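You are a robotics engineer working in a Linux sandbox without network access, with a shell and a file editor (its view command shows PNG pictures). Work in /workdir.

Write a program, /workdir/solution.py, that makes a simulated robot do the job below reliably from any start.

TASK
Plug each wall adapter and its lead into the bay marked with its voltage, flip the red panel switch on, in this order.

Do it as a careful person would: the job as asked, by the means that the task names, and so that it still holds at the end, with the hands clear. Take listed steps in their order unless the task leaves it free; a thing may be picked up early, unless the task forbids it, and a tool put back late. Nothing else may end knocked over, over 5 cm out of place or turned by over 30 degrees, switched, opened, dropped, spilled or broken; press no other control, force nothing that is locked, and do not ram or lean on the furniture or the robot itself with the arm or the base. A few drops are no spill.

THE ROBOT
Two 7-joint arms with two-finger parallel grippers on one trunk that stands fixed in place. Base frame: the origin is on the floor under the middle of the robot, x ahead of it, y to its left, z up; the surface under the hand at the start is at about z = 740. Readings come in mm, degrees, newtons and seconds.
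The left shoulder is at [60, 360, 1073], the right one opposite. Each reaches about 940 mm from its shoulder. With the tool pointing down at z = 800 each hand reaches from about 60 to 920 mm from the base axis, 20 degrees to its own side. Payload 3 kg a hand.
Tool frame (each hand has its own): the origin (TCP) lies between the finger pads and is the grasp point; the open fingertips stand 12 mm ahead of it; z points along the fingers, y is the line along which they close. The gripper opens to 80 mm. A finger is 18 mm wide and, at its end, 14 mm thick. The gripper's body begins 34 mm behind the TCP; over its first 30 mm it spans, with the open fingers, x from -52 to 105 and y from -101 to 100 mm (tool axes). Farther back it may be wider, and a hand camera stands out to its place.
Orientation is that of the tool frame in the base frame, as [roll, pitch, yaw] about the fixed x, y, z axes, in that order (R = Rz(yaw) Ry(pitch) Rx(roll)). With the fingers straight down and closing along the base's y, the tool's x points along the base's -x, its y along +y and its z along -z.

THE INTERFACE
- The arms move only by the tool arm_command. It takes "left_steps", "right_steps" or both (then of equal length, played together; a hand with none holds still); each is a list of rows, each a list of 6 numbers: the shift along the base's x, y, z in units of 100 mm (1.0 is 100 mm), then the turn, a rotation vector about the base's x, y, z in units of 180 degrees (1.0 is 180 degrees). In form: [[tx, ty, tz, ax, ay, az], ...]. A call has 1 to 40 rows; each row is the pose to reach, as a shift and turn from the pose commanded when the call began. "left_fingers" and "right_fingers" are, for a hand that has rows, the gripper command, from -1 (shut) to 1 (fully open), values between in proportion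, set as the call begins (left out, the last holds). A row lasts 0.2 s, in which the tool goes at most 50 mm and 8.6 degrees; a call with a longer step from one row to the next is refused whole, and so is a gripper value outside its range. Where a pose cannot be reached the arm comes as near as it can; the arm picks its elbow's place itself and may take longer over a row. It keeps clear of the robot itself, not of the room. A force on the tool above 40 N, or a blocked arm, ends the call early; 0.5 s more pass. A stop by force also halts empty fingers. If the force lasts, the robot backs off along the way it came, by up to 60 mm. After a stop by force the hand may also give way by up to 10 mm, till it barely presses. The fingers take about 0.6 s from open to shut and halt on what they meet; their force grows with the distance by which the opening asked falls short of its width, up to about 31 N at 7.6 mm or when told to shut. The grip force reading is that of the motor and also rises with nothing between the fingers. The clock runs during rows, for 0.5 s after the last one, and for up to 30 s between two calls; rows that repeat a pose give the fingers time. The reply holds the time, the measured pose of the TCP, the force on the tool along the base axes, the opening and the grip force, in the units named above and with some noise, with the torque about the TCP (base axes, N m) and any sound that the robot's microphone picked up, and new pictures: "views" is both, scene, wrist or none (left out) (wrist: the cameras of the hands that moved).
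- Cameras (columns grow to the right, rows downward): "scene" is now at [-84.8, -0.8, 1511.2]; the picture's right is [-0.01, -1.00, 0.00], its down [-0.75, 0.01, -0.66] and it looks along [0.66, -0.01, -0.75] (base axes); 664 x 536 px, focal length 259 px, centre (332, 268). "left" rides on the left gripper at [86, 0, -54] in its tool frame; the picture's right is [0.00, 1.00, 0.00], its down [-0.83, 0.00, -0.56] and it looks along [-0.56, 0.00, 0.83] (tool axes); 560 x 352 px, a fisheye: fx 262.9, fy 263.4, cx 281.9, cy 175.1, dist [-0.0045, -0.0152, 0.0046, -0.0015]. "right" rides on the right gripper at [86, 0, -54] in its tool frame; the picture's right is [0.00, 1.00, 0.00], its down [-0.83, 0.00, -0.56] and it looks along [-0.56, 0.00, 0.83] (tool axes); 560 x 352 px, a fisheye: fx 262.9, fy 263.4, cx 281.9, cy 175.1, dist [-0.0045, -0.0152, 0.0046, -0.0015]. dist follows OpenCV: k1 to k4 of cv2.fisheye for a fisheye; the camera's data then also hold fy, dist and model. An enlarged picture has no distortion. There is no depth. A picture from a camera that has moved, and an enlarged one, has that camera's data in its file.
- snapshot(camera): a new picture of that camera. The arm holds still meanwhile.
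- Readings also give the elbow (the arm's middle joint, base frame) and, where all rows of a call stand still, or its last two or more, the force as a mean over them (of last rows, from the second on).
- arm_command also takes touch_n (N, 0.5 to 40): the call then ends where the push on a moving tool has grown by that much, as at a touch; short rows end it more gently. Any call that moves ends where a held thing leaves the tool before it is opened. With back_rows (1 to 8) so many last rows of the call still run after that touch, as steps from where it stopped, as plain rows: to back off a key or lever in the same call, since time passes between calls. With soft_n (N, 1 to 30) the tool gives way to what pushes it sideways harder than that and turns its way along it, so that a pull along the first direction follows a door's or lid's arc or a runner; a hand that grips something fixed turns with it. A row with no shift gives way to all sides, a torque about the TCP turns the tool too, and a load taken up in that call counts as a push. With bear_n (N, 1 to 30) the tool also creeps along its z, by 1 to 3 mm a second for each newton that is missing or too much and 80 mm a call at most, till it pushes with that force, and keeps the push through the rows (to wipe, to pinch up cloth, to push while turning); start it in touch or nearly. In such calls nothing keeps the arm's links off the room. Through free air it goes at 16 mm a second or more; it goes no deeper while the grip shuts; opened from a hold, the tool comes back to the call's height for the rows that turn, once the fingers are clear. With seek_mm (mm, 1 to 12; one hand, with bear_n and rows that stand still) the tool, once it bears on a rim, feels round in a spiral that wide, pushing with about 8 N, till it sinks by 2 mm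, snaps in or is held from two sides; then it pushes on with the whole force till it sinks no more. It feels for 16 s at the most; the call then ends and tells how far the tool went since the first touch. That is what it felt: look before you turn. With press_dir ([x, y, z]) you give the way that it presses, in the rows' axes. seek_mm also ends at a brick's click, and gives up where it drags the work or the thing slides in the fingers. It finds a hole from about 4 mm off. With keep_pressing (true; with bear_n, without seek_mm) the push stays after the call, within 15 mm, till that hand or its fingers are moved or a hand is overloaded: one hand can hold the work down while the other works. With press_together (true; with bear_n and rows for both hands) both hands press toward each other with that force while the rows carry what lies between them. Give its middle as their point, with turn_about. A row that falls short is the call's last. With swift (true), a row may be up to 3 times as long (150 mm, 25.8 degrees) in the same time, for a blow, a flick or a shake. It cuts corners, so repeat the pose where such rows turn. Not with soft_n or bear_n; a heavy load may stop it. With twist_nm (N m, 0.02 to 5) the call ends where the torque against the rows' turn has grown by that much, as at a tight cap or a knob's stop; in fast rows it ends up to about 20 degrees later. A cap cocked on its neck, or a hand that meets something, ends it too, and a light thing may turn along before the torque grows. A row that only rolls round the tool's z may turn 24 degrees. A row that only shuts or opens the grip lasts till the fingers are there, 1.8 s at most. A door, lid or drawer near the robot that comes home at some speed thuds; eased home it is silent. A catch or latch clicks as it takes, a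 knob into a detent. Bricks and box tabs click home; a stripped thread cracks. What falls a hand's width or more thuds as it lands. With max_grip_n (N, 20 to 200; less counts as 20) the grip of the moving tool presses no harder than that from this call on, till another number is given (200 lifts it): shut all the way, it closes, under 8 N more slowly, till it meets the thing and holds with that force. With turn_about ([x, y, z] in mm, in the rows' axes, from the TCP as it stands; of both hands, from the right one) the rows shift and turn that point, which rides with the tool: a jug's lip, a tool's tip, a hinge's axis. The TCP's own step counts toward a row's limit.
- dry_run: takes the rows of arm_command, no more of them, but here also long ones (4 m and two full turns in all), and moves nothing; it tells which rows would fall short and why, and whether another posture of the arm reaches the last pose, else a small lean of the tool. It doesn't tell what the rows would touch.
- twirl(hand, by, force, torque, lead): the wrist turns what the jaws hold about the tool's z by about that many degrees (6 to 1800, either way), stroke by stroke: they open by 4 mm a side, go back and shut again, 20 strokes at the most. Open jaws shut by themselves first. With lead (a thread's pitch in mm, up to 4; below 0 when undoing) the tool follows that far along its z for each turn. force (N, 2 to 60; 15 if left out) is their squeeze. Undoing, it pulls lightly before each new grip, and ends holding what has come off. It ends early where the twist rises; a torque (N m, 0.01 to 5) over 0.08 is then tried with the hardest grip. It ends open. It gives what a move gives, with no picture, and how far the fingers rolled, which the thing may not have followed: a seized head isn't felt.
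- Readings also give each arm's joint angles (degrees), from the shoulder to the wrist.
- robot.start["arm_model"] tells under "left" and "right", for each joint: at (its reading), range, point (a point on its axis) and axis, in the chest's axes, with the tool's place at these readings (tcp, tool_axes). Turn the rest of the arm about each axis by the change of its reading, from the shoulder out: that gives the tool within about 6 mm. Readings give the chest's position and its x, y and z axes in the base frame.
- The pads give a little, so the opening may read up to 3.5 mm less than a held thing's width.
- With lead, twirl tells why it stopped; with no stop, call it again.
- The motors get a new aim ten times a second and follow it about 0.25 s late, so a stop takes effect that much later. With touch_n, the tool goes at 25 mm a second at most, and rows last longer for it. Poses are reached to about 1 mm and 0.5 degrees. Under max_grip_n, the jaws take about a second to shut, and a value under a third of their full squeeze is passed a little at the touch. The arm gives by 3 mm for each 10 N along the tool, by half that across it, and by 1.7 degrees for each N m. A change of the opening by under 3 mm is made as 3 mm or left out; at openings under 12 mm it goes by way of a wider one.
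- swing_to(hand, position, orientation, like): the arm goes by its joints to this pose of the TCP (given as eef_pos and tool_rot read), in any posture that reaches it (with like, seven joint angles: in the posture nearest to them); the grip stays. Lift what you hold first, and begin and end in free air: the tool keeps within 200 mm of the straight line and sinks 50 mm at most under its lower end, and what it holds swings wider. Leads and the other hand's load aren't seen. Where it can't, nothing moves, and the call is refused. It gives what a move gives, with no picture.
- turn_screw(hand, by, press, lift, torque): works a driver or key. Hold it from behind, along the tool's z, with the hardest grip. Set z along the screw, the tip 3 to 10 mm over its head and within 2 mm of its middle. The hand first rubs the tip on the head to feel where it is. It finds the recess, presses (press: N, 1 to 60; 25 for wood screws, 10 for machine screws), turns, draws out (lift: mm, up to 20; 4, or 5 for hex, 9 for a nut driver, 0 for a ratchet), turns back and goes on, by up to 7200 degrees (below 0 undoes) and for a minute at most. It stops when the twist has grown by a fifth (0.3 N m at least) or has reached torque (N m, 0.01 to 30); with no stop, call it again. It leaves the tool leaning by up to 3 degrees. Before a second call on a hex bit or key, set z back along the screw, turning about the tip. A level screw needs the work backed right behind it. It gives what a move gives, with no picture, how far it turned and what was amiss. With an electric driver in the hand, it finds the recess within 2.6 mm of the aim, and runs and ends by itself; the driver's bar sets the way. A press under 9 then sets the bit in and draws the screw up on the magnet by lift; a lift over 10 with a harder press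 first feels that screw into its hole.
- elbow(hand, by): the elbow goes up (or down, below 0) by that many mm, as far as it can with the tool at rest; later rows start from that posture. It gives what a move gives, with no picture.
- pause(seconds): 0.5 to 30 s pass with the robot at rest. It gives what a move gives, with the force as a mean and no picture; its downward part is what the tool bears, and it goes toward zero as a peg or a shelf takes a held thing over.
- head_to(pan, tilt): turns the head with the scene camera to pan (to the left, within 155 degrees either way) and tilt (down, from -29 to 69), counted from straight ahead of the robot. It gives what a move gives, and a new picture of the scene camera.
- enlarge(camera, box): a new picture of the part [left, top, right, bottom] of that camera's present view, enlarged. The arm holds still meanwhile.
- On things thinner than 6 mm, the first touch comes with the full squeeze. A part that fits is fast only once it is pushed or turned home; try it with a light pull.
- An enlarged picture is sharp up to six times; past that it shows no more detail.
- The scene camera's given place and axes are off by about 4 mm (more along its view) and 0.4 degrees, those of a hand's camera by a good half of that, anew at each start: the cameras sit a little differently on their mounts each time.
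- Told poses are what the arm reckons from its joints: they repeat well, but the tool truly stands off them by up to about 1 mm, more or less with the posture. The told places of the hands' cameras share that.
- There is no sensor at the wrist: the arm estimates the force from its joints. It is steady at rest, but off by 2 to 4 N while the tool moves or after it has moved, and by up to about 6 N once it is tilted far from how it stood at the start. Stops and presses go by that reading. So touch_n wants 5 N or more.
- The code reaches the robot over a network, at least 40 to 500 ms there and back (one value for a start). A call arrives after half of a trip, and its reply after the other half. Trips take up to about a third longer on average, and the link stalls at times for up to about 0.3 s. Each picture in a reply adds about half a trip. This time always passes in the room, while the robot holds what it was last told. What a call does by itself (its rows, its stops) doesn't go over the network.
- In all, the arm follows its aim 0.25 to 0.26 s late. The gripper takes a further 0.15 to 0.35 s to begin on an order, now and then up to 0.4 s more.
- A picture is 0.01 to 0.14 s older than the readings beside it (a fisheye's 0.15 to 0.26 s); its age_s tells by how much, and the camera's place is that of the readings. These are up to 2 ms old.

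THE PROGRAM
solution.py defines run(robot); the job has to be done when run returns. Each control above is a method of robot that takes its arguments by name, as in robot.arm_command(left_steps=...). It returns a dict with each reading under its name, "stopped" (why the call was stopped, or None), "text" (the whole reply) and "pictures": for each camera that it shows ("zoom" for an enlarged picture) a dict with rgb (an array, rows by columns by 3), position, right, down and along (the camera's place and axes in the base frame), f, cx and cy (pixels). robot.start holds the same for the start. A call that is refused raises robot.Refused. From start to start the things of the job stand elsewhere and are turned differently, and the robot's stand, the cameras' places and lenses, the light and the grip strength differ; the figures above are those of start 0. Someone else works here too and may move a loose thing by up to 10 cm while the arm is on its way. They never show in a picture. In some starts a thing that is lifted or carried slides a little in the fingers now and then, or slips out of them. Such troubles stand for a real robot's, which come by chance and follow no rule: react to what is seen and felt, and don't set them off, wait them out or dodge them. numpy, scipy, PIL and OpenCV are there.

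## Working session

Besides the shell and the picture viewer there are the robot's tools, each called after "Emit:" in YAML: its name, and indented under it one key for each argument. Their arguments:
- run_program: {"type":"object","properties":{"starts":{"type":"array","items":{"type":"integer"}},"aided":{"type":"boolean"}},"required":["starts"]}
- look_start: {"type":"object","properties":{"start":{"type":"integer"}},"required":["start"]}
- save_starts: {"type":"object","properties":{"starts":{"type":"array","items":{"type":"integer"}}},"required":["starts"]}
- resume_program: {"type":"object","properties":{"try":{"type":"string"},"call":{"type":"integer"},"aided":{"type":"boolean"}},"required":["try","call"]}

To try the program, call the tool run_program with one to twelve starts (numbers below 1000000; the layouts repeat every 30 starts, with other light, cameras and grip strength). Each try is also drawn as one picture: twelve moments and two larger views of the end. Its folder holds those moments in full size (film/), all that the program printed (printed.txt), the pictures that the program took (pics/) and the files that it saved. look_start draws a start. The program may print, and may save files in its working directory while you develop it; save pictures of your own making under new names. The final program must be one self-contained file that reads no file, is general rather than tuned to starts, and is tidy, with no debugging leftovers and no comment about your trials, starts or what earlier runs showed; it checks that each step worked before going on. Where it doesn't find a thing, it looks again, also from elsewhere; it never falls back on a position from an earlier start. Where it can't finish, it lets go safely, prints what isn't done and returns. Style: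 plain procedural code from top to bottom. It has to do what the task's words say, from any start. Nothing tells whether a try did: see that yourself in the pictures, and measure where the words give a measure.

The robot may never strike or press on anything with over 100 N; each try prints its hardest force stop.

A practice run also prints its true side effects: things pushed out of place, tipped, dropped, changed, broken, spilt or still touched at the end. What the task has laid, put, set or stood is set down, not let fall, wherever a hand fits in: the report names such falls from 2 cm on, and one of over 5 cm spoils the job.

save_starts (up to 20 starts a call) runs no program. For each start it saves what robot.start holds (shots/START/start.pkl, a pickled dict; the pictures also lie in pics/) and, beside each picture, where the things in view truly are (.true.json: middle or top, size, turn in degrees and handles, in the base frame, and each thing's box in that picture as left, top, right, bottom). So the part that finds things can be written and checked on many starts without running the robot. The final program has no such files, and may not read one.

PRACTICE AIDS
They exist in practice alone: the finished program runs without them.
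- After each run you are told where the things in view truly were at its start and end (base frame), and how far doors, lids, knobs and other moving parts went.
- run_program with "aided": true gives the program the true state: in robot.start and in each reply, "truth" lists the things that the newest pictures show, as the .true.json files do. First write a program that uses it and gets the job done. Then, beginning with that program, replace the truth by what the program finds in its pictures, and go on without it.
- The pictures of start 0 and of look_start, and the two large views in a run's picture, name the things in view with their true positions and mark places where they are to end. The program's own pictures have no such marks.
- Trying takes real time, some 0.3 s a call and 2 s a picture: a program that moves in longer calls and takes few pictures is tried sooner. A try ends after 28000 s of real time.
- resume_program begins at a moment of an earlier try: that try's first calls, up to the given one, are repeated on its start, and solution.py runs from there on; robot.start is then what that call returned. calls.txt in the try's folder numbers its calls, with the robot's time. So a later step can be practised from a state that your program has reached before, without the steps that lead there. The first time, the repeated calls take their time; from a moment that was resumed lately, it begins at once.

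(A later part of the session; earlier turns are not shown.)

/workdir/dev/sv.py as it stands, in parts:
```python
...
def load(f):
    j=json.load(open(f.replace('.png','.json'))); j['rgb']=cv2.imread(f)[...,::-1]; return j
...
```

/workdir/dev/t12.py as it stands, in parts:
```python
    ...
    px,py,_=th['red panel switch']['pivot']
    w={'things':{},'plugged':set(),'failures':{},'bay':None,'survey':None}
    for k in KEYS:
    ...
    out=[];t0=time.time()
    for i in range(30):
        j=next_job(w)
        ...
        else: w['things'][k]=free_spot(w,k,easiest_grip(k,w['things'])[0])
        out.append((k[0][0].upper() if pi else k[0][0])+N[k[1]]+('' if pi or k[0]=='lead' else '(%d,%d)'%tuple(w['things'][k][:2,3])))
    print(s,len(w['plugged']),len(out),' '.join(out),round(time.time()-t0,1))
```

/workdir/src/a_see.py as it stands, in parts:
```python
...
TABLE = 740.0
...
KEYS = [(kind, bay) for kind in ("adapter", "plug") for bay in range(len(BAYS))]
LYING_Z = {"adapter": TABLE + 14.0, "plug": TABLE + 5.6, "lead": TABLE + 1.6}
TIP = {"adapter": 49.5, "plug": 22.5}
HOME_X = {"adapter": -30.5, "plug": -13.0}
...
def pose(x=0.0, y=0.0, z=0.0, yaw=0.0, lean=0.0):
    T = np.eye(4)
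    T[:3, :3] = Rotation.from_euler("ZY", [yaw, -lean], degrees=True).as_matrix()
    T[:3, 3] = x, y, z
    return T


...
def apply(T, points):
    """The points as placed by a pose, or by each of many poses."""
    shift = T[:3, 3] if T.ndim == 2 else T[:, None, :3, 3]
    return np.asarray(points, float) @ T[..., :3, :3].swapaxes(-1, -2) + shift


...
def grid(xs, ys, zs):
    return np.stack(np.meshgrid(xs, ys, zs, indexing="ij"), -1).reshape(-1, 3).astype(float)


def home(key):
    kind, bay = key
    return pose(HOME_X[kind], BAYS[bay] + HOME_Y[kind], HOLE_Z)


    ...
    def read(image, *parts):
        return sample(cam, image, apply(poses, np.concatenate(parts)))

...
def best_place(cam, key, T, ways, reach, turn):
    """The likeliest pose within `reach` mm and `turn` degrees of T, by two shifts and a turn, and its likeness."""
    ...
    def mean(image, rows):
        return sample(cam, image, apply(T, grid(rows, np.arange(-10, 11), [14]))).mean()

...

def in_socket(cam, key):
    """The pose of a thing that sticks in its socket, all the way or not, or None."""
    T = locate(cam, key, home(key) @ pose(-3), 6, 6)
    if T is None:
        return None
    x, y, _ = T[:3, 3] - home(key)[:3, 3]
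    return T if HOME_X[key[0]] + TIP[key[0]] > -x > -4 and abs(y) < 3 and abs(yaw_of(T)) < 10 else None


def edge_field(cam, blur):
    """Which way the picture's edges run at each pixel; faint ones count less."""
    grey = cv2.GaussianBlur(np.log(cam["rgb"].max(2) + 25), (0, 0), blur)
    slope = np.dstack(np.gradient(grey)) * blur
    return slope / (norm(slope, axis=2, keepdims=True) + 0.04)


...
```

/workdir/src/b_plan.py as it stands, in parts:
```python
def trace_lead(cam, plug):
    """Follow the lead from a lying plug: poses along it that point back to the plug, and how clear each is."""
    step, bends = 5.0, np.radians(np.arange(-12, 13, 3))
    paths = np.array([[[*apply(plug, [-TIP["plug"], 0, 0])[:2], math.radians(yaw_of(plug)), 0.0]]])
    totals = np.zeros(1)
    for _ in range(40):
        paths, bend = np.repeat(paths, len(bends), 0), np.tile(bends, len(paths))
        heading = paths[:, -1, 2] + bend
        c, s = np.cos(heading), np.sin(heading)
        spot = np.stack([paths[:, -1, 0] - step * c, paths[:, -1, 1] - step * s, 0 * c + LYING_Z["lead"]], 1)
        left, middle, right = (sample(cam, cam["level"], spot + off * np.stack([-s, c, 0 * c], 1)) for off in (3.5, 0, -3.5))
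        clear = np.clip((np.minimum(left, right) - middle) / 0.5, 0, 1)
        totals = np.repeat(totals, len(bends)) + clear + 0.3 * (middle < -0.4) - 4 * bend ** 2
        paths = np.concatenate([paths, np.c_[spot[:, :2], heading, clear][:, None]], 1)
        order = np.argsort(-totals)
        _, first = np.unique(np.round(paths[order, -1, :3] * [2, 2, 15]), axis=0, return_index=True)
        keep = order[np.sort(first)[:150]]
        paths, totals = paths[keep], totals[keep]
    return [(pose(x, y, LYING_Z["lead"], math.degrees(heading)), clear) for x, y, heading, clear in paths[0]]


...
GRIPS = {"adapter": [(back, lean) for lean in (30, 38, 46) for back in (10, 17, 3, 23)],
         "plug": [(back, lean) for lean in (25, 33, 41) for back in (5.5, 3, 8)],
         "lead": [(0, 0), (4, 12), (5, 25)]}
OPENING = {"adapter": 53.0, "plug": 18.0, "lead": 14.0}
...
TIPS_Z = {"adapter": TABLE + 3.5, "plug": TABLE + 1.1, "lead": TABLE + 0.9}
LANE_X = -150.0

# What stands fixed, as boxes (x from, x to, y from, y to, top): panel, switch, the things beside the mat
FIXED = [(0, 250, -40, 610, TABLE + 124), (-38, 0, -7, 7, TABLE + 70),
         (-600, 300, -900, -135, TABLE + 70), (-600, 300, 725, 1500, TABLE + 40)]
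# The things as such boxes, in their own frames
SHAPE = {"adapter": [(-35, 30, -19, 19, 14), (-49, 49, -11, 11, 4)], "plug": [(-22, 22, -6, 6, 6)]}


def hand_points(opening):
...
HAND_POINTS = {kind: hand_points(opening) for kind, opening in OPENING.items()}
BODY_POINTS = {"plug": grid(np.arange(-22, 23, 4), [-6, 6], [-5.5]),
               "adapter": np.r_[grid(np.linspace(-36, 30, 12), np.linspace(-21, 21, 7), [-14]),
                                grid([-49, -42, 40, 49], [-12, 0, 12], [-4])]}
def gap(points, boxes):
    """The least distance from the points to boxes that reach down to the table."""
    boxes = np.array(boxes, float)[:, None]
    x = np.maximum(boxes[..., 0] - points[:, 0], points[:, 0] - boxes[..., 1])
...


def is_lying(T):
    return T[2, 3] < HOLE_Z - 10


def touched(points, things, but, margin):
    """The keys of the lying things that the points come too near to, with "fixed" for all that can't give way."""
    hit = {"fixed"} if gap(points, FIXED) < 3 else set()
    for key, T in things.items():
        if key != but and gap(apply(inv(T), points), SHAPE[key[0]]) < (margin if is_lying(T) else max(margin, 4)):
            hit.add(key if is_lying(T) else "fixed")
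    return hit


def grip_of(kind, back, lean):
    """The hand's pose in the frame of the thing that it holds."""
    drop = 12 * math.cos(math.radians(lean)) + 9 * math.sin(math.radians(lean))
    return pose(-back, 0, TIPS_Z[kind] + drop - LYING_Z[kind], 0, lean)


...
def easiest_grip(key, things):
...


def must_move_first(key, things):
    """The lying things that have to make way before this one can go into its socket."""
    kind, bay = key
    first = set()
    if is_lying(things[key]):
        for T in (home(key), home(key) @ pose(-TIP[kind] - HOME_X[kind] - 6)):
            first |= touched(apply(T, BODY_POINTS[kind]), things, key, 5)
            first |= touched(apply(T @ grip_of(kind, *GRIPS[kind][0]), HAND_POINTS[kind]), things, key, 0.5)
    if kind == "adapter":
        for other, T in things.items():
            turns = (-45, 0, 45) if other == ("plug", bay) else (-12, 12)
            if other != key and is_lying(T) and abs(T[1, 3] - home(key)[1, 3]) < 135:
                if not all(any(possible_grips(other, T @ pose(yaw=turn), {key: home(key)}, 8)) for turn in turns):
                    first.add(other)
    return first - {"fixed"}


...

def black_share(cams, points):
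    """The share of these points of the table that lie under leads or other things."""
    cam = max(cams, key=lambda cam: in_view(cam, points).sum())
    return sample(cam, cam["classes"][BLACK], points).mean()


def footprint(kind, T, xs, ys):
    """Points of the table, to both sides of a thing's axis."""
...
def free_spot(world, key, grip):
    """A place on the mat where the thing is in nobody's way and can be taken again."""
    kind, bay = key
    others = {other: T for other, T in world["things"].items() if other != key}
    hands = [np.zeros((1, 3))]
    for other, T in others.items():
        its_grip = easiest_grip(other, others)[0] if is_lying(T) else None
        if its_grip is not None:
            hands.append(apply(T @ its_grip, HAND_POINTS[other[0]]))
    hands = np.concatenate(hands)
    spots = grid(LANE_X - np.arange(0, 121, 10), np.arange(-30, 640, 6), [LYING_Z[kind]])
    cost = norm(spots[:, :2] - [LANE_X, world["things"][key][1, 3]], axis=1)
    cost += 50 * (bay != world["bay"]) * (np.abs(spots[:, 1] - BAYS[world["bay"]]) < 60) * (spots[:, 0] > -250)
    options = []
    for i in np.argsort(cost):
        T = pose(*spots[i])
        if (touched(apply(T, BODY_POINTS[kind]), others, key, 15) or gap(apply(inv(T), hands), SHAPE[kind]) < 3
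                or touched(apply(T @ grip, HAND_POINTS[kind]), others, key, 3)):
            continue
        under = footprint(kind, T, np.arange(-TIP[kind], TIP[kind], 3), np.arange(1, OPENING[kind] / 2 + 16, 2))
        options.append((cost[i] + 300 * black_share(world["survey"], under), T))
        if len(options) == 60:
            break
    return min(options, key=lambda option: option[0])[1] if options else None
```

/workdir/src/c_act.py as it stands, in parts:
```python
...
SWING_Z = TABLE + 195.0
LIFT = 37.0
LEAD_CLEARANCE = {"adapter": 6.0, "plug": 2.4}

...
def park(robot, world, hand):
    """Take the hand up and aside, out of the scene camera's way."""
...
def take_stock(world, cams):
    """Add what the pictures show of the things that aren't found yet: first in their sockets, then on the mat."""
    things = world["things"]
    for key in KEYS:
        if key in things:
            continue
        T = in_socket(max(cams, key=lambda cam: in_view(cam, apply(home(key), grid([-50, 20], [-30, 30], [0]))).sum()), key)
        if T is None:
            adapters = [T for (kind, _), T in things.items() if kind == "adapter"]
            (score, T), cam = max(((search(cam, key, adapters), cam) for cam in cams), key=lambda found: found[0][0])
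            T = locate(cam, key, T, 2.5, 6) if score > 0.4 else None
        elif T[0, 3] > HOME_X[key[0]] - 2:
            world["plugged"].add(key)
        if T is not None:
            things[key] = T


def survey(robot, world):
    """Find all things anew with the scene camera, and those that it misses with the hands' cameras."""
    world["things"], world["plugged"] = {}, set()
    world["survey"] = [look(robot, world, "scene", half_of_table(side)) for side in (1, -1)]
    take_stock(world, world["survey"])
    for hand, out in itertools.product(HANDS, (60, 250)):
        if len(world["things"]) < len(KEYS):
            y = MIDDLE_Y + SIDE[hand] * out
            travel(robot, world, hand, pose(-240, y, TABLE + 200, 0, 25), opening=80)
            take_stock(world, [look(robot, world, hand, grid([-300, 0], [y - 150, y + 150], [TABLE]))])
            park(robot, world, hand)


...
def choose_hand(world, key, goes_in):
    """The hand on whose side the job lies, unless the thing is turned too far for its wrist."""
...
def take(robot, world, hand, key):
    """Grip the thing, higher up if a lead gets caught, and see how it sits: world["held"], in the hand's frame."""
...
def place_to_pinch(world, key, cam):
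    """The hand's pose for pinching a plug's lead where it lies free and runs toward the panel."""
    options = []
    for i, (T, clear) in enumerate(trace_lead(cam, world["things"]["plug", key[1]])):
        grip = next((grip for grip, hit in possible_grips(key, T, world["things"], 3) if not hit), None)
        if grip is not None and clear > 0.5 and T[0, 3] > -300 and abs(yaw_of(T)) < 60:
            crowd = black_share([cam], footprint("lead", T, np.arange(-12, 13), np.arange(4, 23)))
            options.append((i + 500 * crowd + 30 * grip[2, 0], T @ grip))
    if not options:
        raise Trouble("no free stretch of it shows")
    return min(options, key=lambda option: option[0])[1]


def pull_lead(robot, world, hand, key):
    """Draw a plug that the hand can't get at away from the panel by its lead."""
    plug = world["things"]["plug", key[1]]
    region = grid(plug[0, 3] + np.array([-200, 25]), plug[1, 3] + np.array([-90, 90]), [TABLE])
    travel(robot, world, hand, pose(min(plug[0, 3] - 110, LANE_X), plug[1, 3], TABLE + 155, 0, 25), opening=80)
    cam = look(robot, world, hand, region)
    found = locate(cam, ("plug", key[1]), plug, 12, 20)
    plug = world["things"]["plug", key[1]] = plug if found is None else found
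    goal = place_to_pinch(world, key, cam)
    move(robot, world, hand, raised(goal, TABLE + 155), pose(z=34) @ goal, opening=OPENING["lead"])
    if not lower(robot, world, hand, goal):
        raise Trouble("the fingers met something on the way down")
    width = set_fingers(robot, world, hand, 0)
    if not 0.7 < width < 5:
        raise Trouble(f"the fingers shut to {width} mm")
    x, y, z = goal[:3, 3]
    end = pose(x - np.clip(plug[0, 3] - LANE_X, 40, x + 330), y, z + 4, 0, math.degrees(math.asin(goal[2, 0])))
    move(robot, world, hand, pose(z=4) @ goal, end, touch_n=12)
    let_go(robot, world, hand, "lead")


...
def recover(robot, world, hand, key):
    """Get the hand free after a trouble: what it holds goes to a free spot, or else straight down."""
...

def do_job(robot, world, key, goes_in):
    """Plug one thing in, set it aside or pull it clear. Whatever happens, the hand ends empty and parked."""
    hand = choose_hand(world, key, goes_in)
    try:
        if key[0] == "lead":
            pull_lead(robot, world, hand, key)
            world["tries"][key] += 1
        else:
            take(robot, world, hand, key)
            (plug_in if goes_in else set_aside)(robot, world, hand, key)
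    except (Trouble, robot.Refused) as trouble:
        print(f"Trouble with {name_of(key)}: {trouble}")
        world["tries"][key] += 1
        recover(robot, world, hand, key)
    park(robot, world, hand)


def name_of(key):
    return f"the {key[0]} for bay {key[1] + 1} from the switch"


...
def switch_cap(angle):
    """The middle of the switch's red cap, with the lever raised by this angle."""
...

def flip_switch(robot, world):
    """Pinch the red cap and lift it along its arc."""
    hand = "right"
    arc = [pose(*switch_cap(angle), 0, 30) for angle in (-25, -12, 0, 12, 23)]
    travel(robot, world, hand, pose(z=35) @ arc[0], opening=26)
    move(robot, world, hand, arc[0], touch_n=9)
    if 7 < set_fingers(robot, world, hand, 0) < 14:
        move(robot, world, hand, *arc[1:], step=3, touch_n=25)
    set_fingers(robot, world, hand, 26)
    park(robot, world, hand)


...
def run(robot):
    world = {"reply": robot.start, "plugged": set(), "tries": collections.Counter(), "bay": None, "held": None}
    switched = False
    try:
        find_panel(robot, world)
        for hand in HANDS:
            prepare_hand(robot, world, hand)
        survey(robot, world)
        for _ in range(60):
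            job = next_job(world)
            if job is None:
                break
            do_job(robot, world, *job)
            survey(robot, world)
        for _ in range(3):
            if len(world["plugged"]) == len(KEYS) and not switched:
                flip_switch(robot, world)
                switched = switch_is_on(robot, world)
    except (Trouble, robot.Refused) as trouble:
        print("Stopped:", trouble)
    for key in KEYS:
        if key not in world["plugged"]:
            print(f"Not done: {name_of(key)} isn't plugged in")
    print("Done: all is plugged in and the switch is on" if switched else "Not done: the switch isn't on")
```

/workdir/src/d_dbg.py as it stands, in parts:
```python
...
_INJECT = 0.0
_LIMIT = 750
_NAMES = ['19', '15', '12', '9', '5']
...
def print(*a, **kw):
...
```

View /workdir/dev/m.png

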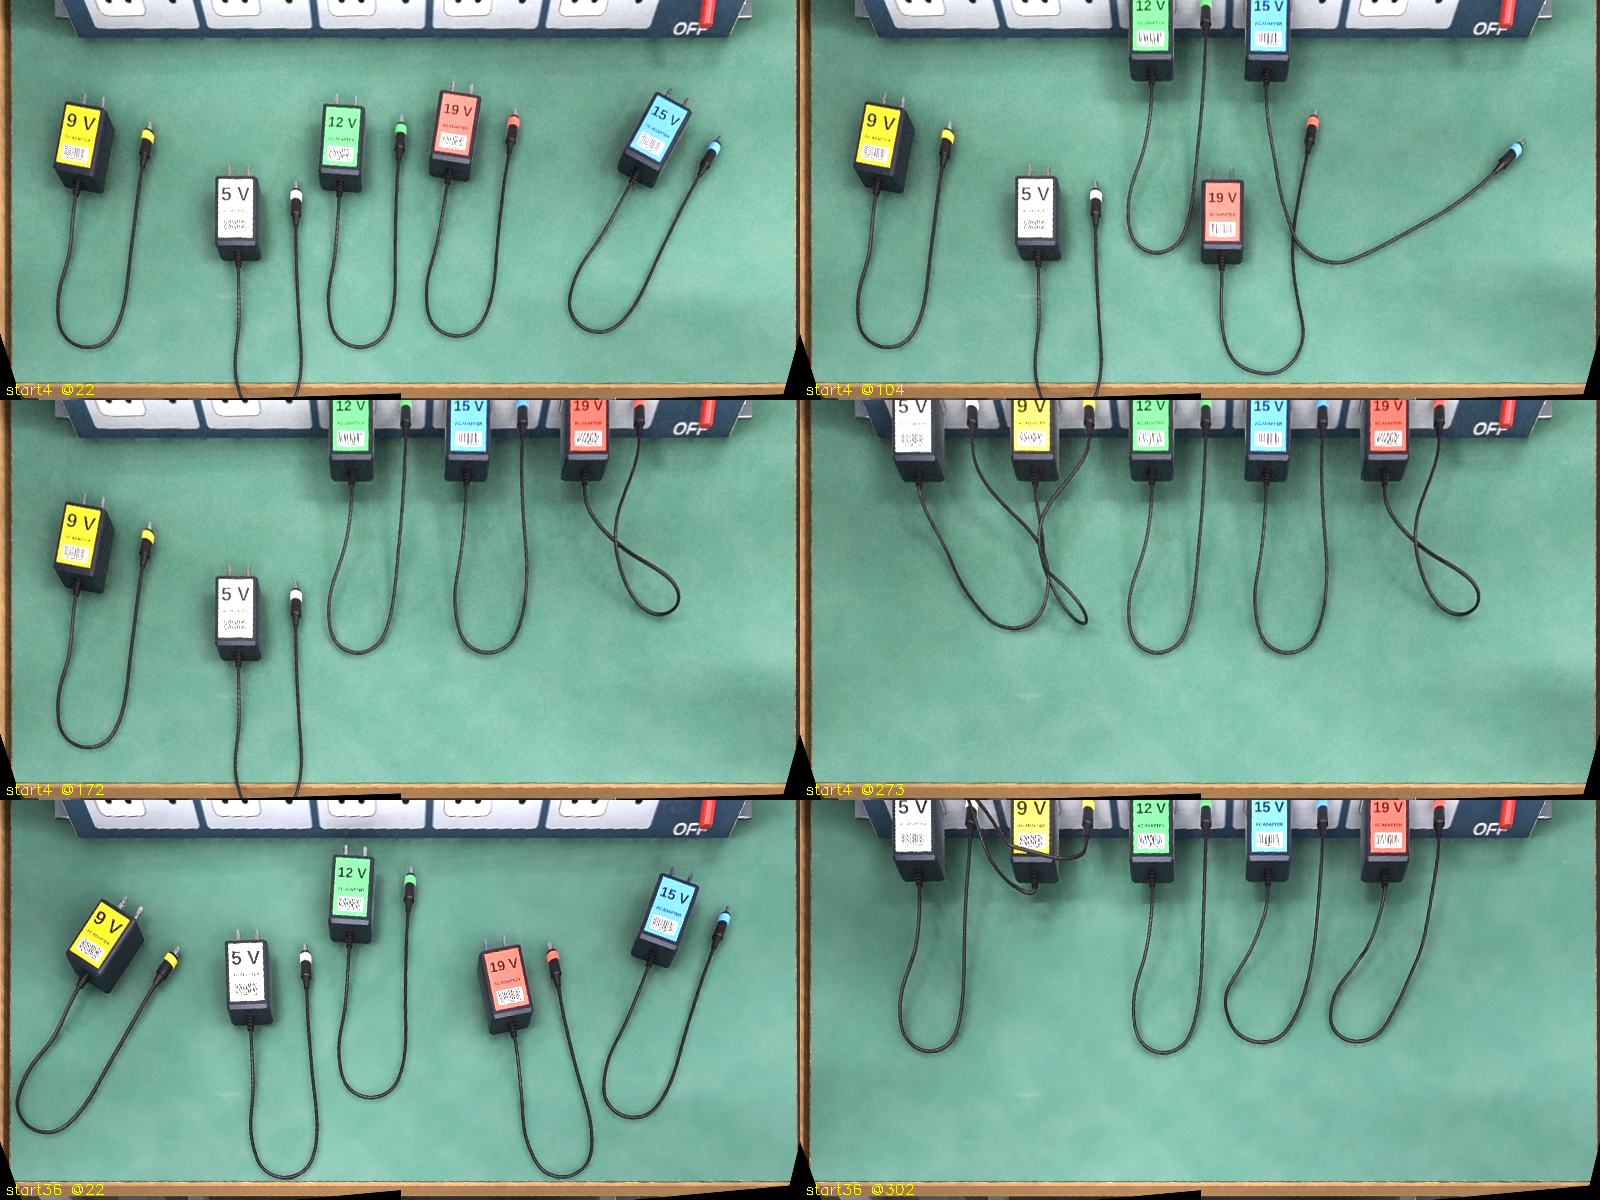

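```bash
cd /workdir && for s in 4 16 36 37 2 8 13 15 39 40 41; do n=$(grep -n "^SWITCH" runs/010_start$s/log.txt | head -1 | cut -d: -f1); [ -n "$n" ] && { echo == $s; sed -n "$((n-13)),$((n))p" runs/010_start$s/log.txt | grep -v "off \[" | grep " arm " | sed 's/ q \[[^]]*\]//' | cut -c1-260; }; done; python3 - <<E
import json
t=json.load(open('/workdir/shots/0/pics/000_scene.true.json'))['things']
print([x for x in t if 'switch' in x['name']])
E
```

```text
== 4
  275 t446 arm r (-25.1 -0.2 825.6 y0.2 l30.1 r-0.4) F [-0.8, -0.9, -0.2] w 25.5 {'right_fingers': -0.35} 
  276 t448 arm r (-24.8 0.6 790.5 y0.2 l30.0 r-0.4) F [-1.5, -1.2, -0.6] w 25.5 {'touch_n': 9} 
  277 t450 arm r (-24.8 -0.2 790.8 y0.0 l30.1 r-0.4) F [-1.8, -3.2, -0.2] w 11.7 {'right_fingers': -1.0} 
  278 t452 arm r (-25.8 -0.1 809.7 y0.1 l29.3 r-0.5) F [-6.3, -0.6, -10.6] w 11.9 {'touch_n': 25} ['heard: click']
  279 t454 arm r (-25.7 -0.1 810.0 y0.1 l29.3 r-0.4) F [-0.7, -0.7, -0.9] w 25.7 {'right_fingers': -0.35} 
  280 t456 arm r (-25.3 0.1 935.4 y0.1 l29.0 r-0.5) F [-0.9, 0.1, 0.3] w 25.7  
== 16
  314 t503 arm r (-24.4 -0.4 825.0 y-0.1 l29.6 r0.2) F [0.3, 0.7, -0.7] w 25.9 {'right_fingers': -0.35} 
  315 t505 arm r (-24.3 -0.4 790.1 y-0.0 l29.6 r0.2) F [-0.6, -0.5, 1.2] w 25.9 {'touch_n': 9} 
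  316 t506 arm r (-24.3 0.4 790.1 y0.1 l29.6 r0.3) F [-0.4, 1.3, 0.9] w 11.7 {'right_fingers': -1.0} 
  317 t508 arm r (-26.5 0.3 808.7 y0.2 l28.9 r0.2) F [-5.3, 1.0, -10.0] w 11.9 {'touch_n': 25} ['heard: click']
  318 t510 arm r (-26.4 0.2 809.1 y0.1 l28.9 r0.2) F [-1.0, -0.2, -2.5] w 25.8 {'right_fingers': -0.35} 
  319 t511 arm r (-25.7 -0.4 934.4 y0.1 l28.5 r0.2) F [-0.3, 0.3, -2.3] w 25.8  
== 36
  304 t503 arm r (-24.9 0.7 825.6 y0.1 l29.7 r-0.0) F [-0.1, 0.6, 2.1] w 25.6 {'right_fingers': -0.35} 
  305 t506 arm r (-24.6 0.4 791.0 y-0.0 l29.7 r0.1) F [-1.5, 1.7, -0.5] w 25.6 {'touch_n': 9} 
  306 t507 arm r (-24.5 1.3 791.0 y-0.0 l29.7 r0.2) F [-1.2, 4.1, -0.3] w 11.6 {'right_fingers': -1.0} 
  307 t509 arm r (-27.2 1.2 805.4 y-0.3 l28.6 r0.3) F [-1.2, 0.4, 3.4] w 11.8 {'touch_n': 25} ['stopped in row 9 (right hand): the force on the tool passed its limit at 40 N (the readings are from after the stop); the commanded pose is now the measured one']
  308 t510 arm r (-27.2 1.3 805.3 y-0.2 l28.3 r0.2) F [-1.9, 0.5, 1.9] w 25.7 {'right_fingers': -0.35} ['heard: click']
  309 t512 arm r (-27.5 1.4 934.6 y-0.2 l28.2 r0.2) F [-2.2, 1.5, -0.2] w 25.7  
== 37
  437 t767 arm r (-24.3 0.0 825.3 y0.0 l29.6 r-0.1) F [-0.1, 0.2, 2.0] w 25.9 {'right_fingers': -0.35} 
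  438 t769 arm r (-24.2 -0.7 790.1 y0.0 l29.6 r-0.1) F [-1.5, 0.9, 1.9] w 25.9 {'touch_n': 9} 
  439 t770 arm r (-24.4 -0.3 790.2 y0.0 l29.6 r-0.0) F [-1.3, 0.4, 0.9] w 11.5 {'right_fingers': -1.0} 
  440 t773 arm r (-25.6 -0.3 809.3 y0.0 l29.2 r0.0) F [-4.4, -1.2, -8.6] w 11.9 {'touch_n': 25} ['heard: click']
  441 t775 arm r (-25.5 -0.3 809.6 y0.0 l29.2 r0.0) F [0.1, 0.2, 0.9] w 25.9 {'right_fingers': -0.35} 
  442 t777 arm r (-25.4 -0.9 935.2 y0.0 l28.9 r0.1) F [0.2, -1.0, 0.1] w 25.9  
== 8
  441 t806 arm r (-24.6 -0.4 824.8 y0.3 l30.0 r-0.1) F [-1.3, -1.0, -0.2] w 25.7 {'right_fingers': -0.35} 
  442 t808 arm r (-24.2 -0.3 790.0 y0.3 l30.0 r-0.0) F [-1.3, -1.9, 0.7] w 25.7 {'touch_n': 9} 
  443 t810 arm r (-24.1 -0.4 790.2 y0.2 l30.0 r0.1) F [-1.3, -1.5, 0.6] w 11.7 {'right_fingers': -1.0} 
  444 t812 arm r (-25.7 -0.3 808.4 y-0.1 l29.2 r0.0) F [-2.5, 0.9, -11.3] w 12.0 {'touch_n': 25} ['heard: click']
  445 t814 arm r (-25.6 -0.3 808.9 y0.0 l29.2 r-0.1) F [0.2, 0.2, 0.9] w 25.7 {'right_fingers': -0.35} 
  446 t817 arm r (-24.9 0.2 934.6 y0.0 l29.3 r-0.0) F [-0.9, -0.2, -0.4] w 25.7  
[{'name': 'red panel switch', 'centre': [674.0, -237.0, 792.0], 'handles': [[670.0, -237.0, 791.0]], 'moves': 'turns', 'axis': [0.0, 1.0, 0.0], 'pivot': [695.0, -237.0, 802.0], 'now': -25.0, 'shut_open': [-25.0, 25.0]}]
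```

```bash
cd /workdir && cp -r src src_v3 && python3 - <<'E'
import re
p='src/b_plan.py'; s=open(p).read()
s=s.replace('''LANE_X = -150.0

''','''LANE_X = -150.0

# The bays are served from both ends inward. Things that wait keep this far from the present bay's holes,
# and a plug lies this far to the right of its adapter.
ORDER = (0, 1, 4, 3, 2)
ROOM = {"adapter": 56.0, "plug": 35.0}
PAIR = 54.0

''')
s=s.replace('''(-600, 300, -900, -135, TABLE + 70), (-600, 300, 725, 1500, TABLE + 40)]''','''(-600, 300, -900, -156, TABLE + 70), (-600, 300, 755, 1500, TABLE + 35)]''')
a=s.index('def touched('); b=s.index('def grip_of(')
s=s[:a]+'''def near(points, things, margin):
    """The keys of the things that the points come within the margin of."""
    return {key for key, T in things.items() if gap(apply(inv(T), points), SHAPE[key[0]]) < margin}


def touched(points, things, but, margin):
    """The keys of the lying things that the points come too near to, with "fixed" for all that can't give way."""
    lying = {key: T for key, T in things.items() if key != but and is_lying(T)}
    seated = {key: T for key, T in things.items() if key != but and not is_lying(T)}
    blocked = gap(points, FIXED) < 3 or near(points, seated, max(margin, 4))
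    return near(points, lying, margin) | ({"fixed"} if blocked else set())


'''+s[b:]
a=s.index('def must_move_first('); b=s.index('def black_share(')
s=s[:a]+'''def waiting_range(world, key):
    """The ys between which a thing may lie while the present bay is served.

    The present lead must not come to lie over it, and must not cross itself.
    """
    kind, bay = key
    jack, mains = (home((part, world["bay"]))[1, 3] for part in ("plug", "adapter"))
    if bay == world["bay"]:
        return -math.inf, mains - PAIR if kind == "plug" else math.inf
    present, its = ([T[1, 3] for (_, other), T in world["things"].items() if other == b] for b in (world["bay"], bay))
    if np.mean(its) > np.mean(present):
        return max(mains + ROOM["plug"], *present) + PAIR * (kind == "adapter"), math.inf
    return -math.inf, min(jack - ROOM["adapter"], *present) - PAIR * (kind == "plug")


def hemmed_in(key, T, bay):
    """Whether the hand may find no grip on a thing at T once this bay is full. A lead turns its plug as it moves."""
    kind = key[0]
    seated = {other: home(other) for other in (("adapter", bay), ("plug", bay)) if other != key}
    for turn in (-45, 0, 45) if key == ("plug", bay) else (-12, 12):
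        hands = (T @ pose(yaw=turn) @ grip_of(kind, *choice) for choice in GRIPS[kind])
        if all(near(apply(hand, HAND_POINTS[kind]), seated, 8) for hand in hands):
            return True
    return False


def in_the_way(world, key):
    """The lying things that have to move before this one goes into its socket, in the order in which to take them."""
    kind, bay = key
    things = world["things"]
    lying = {other: T for other, T in things.items() if other != key and is_lying(T)}
    first = set()
    for T in (home(key), home(key) @ pose(-TIP[kind] - HOME_X[kind] - 6)):
        first |= near(apply(T, BODY_POINTS[kind]), lying, 5)
        first |= near(apply(T @ grip_of(kind, *GRIPS[kind][0]), HAND_POINTS[kind]), lying, 0.5)
    for other, T in lying.items() if kind == "adapter" else ():
        low, high = waiting_range(world, other)
        if not low - 8 < T[1, 3] < high + 8 or hemmed_in(other, T, bay):
            first.add(other)
    return sorted(first, key=lambda other: (other[1] == bay, -abs(things[other][1, 3] - things[key][1, 3])))


def first_step(key, world, chain=()):
    """What to take hold of first in order to get this thing moving, and how many steps that takes in all.

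    Each time that a thing was handled since the last one went in counts as a step more.
    """
    grip, hit = easiest_grip(key, world["things"])
    tries = world["tries"]
    options = []
    if grip is not None and not hit:
        options.append((1 + tries[key], key))
    for other in (hit or set()) - set(chain):
        steps, step = first_step(other, world, chain + (key,))
        options.append((steps + len(hit), step))
    if key[0] == "plug" and is_lying(world["things"][key]):
        options.append((3.5 + tries["lead", key[1]], ("lead", key[1])))
    return min(options, default=(math.inf, key))


def next_job(world):
    """What to take next and whether it goes into its socket (else it makes way), or None if nothing can be done."""
    for bay in ORDER:
        key = next((key for key in (("adapter", bay), ("plug", bay)) if key not in world["plugged"]), None)
        if key in world["things"]:
            world["bay"] = bay
            for other in [*in_the_way(world, key), key]:
                steps, step = first_step(other, world)
                if steps < (7 if other == key else 5):
                    return step, step == other == key
    return None


'''+s[b:]
a=s.index('    spots = grid(LANE_X')
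s=s[:a]+'''    spots = grid(LANE_X + np.arange(-50, 21, 10), np.arange(-52, 655, 3), [LYING_Z[kind]])
    allowed = waiting_range(world, key)
    ys = spots[:, 1]
    cost = (np.abs(spots[:, 0] - LANE_X) + np.abs(ys - np.clip(world["things"][key][1, 3], *allowed))
            + 6 * np.abs(ys - np.clip(ys, *allowed)))
    options = []
    for i in np.argsort(cost):
        T = pose(*spots[i])
        if (touched(apply(T, BODY_POINTS[kind]), others, key, 15) or near(hands, {key: T}, 3)
                or touched(apply(T @ grip, HAND_POINTS[kind]), others, key, 3) or hemmed_in(key, T, world["bay"])):
            continue
        under = footprint(kind, T, np.arange(-TIP[kind], TIP[kind], 3), np.arange(1, OPENING[kind] / 2 + 16, 2))
        options.append((cost[i] + 150 * black_share(world["survey"], under), T))
        if len(options) == 60:
            break
    return min(options, key=lambda option: option[0])[1] if options else None
'''
open(p,'w').write(s)

p='src/a_see.py'; s=open(p).read()
a=s.index('def in_socket('); b=s.index('def edge_field(')
s=s[:a]+'''def in_socket(cam, key):
    """The pose of a thing that sticks in its socket, all the way or not, or None."""
    score, T = best_place(cam, key, home(key) @ pose(-3), [0, 1, 5], 6, 6)
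    return pose(T[0, 3], *home(key)[1:3, 3]) if score > 0.5 else None


'''+s[b:]
open(p,'w').write(s)

p='src/c_act.py'; s=open(p).read()
s=s.replace('''        elif T[0, 3] > HOME_X[key[0]] - 2:''','''        elif T[0, 3] > SEATED_X[key[0]]:''')
s=s.replace('''LEAD_CLEARANCE = {''','''SEATED_X = {"adapter": -33.0, "plug": -14.0}
LEAD_CLEARANCE = {''')
s=s.replace('''pose(-240, y, TABLE + 200, 0, 25), opening=80)''','''pose(-130, y, TABLE + 200, 0, 10), opening=80)''')
s=s.replace('''pose(min(plug[0, 3] - 110, LANE_X), plug[1, 3], TABLE + 155, 0, 25), opening=80)''','''pose(plug[0, 3] - 10, plug[1, 3], TABLE + 155, 0, 10), opening=80)''')
s=s.replace('''clear > 0.5 and T[0, 3] > -300 and''','''clear > 0.5 and T[0, 3] > NEAREST_X + 30 and''')
s=s.replace('''    end = pose(x - np.clip(plug[0, 3] - LANE_X, 40, x + 330), y, z + 4, 0, math.degrees(math.asin(goal[2, 0])))
''','''    lean = math.degrees(math.asin(goal[2, 0]))
    end = pose(max(x - max(plug[0, 3] - LANE_X, 40), NEAREST_X), y, z + 4, 0, lean)
''')
s=s.replace('''LIFT = 37.0
''','''NEAREST_X = -270.0
LIFT = 37.0
''')
a=s.index('def do_job('); b=s.index('def name_of(')
s=s[:a]+'''def do_job(robot, world, key, goes_in):
    """Plug one thing in, set it aside or pull it clear. Whatever happens, the hand ends empty and parked."""
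    hand = choose_hand(world, key, goes_in)
    try:
        if key[0] == "lead":
            pull_lead(robot, world, hand, key)
        else:
            take(robot, world, hand, key)
            (plug_in if goes_in else set_aside)(robot, world, hand, key)
    except (Trouble, robot.Refused) as trouble:
        print(f"Trouble with {name_of(key)}: {trouble}")
        recover(robot, world, hand, key)
    park(robot, world, hand)


'''+s[b:]
s=s.replace('''def flip_switch(robot, world):
    """Pinch the red cap and lift it along its arc."""
    hand = "right"
    arc = [pose(*switch_cap(angle), 0, 30) for angle in (-25, -12, 0, 12, 23)]''','''def flip_switch(robot, world, end):
    """Pinch the red cap and lift it along its arc to this angle, from where it snaps on."""
    hand = "right"
    arc = [pose(*switch_cap(angle), 0, 30) for angle in np.linspace(-25, end, 5)]''')
s=s.replace('''*arc[1:], step=3, touch_n=25)''','''*arc[1:], step=2, touch_n=25)''')
s=s.replace('''            do_job(robot, world, *job)
            survey(robot, world)
        for _ in range(3):
            if len(world["plugged"]) == len(KEYS) and not switched:
                flip_switch(robot, world)
''','''            do_job(robot, world, *job)
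            survey(robot, world)
            world["tries"][job[0]] += 1
            if len(world["plugged"]) > most:
                most = len(world["plugged"])
                world["tries"].clear()
        for end in (19, 22, 25):
            if len(world["plugged"]) == len(KEYS) and not switched:
                flip_switch(robot, world, end)
''')
s=s.replace('''    switched = False
''','''    most, switched = 0, False
''')
open(p,'w').write(s)
p='dev/t12.py'; s=open(p).read()
s=s.replace("'failures':{}","'tries':collections.Counter()").replace("        out.append((k[0][0]","        w['tries'][k]+=1\n        if pi: w['tries'].clear()\n        out.append((k[0][0]").replace("range(30)","range(40)")
open(p,'w').write(s)
E
sed -i 's/^_LIMIT = 750/_LIMIT = 950/' src/d_dbg.py; ./mk.sh && cd dev && time python3 t12.py
```

```text
0 10 16 p15(-150,-49) a15(-130,5) p19(-150,59) A19 P19 A15 P15 a9(-150,650) p9(-170,596) A5 P5 p9(-150,395) A9 P9 A12 P12 0.7
1 10 17 p15(-150,-49) a15(-130,5) p19(-150,59) A19 P19 p12(-150,278) A15 P15 a9(-150,650) p9(-170,596) A5 P5 p9(-150,395) A9 P9 A12 P12 0.8
2 10 18 p15(-150,-49) a15(-130,5) a19(-150,209) p19(-150,59) A19 P19 p12(-150,275) A15 P15 a9(-150,650) p9(-170,596) A5 P5 p9(-150,395) A9 P9 A12 P12 0.9
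3 10 17 p15(-150,-49) a15(-130,5) p19(-150,59) A19 P19 A15 P15 a9(-150,650) p9(-170,596) A5 P5 p9(-150,395) A9 P9 p12(-150,275) A12 P12 0.8
4 10 17 p15(-150,-49) a15(-130,5) p19(-150,59) A19 P19 A15 P15 a9(-150,650) p9(-170,596) A5 P5 p9(-160,395) A9 P9 p12(-150,281) A12 P12 0.8
5 10 18 p15(-150,-49) a15(-130,5) a19(-150,224) p19(-150,59) A19 P19 p12(-150,287) A15 P15 a9(-150,650) p9(-170,596) A5 P5 p9(-150,395) A9 P9 A12 P12 0.9
6 10 18 p15(-150,-49) a15(-130,5) p19(-150,59) A19 P19 p12(-150,281) A15 P15 a9(-150,650) p9(-170,596) A5 P5 a12(-150,338) p9(-150,395) A9 P9 A12 P12 1.0
7 10 17 p15(-150,-49) a15(-130,5) p19(-150,59) A19 P19 A15 P15 a9(-150,650) p9(-170,596) A5 P5 p9(-150,395) A9 P9 p12(-150,278) A12 P12 0.8
8 10 17 p15(-150,-49) a15(-130,5) p19(-150,59) A19 P19 A15 P15 a9(-150,650) p9(-170,596) A5 P5 p9(-150,395) A9 P9 p12(-150,275) A12 P12 0.8
9 10 16 p15(-150,-49) a15(-130,5) p19(-150,59) A19 P19 A15 P15 a9(-150,650) p9(-170,596) A5 P5 p9(-150,395) A9 P9 A12 P12 0.8
10 10 17 p15(-150,-49) a15(-130,5) p19(-150,59) A19 P19 A15 P15 a9(-150,650) p9(-170,596) A5 P5 p9(-150,395) A9 P9 p12(-150,281) A12 P12 0.8
11 10 16 p15(-150,-49) a15(-130,5) p19(-150,59) A19 P19 A15 P15 a9(-150,650) p9(-170,596) A5 P5 p9(-150,395) A9 P9 A12 P12 0.8
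12 10 18 p15(-150,-49) a15(-130,5) p19(-150,59) A19 P19 A15 P15 a9(-150,650) p9(-170,596) A5 a12(-150,332) P5 p9(-150,395) A9 P9 p12(-150,275) A12 P12 0.9
13 10 16 p15(-150,-49) a15(-130,5) p19(-150,59) A19 P19 A15 P15 a9(-150,650) p9(-170,596) A5 P5 p9(-150,395) A9 P9 A12 P12 0.8
14 10 17 p15(-150,-49) a15(-130,5) p19(-150,59) A19 P19 A15 P15 a9(-150,650) p9(-170,596) A5 P5 p9(-150,395) A9 P9 p12(-150,272) A12 P12 0.8
15 10 17 p15(-150,-49) a15(-130,5) p19(-150,59) A19 P19 A15 P15 a9(-150,650) p9(-170,596) A5 P5 p9(-150,395) A9 P9 p12(-150,275) A12 P12 0.8
16 10 18 p15(-150,-49) a15(-130,5) a19(-160,209) p19(-150,59) A19 P19 A15 P15 a9(-150,650) p9(-170,596) A5 P5 p9(-150,395) A9 P9 p12(-150,272) A12 P12 0.9
17 10 17 p15(-150,-49) a15(-130,5) p19(-150,59) A19 P19 A15 P15 a9(-150,650) p9(-170,596) A5 P5 p9(-150,395) A9 P9 p12(-150,278) A12 P12 0.8
18 10 17 p15(-150,-49) a15(-130,5) p19(-150,59) A19 P19 A15 P15 a9(-150,650) p9(-170,596) A5 P5 p9(-150,395) A9 P9 p12(-150,278) A12 P12 0.8
19 10 18 l15 p15(-150,-49) a15(-130,5) p19(-150,59) A19 P19 A15 P15 a9(-150,650) p9(-170,596) A5 P5 p9(-150,395) A9 P9 p12(-150,275) A12 P12 0.8
real	0m17.162s
user	0m16.920s
sys	0m0.355s
```

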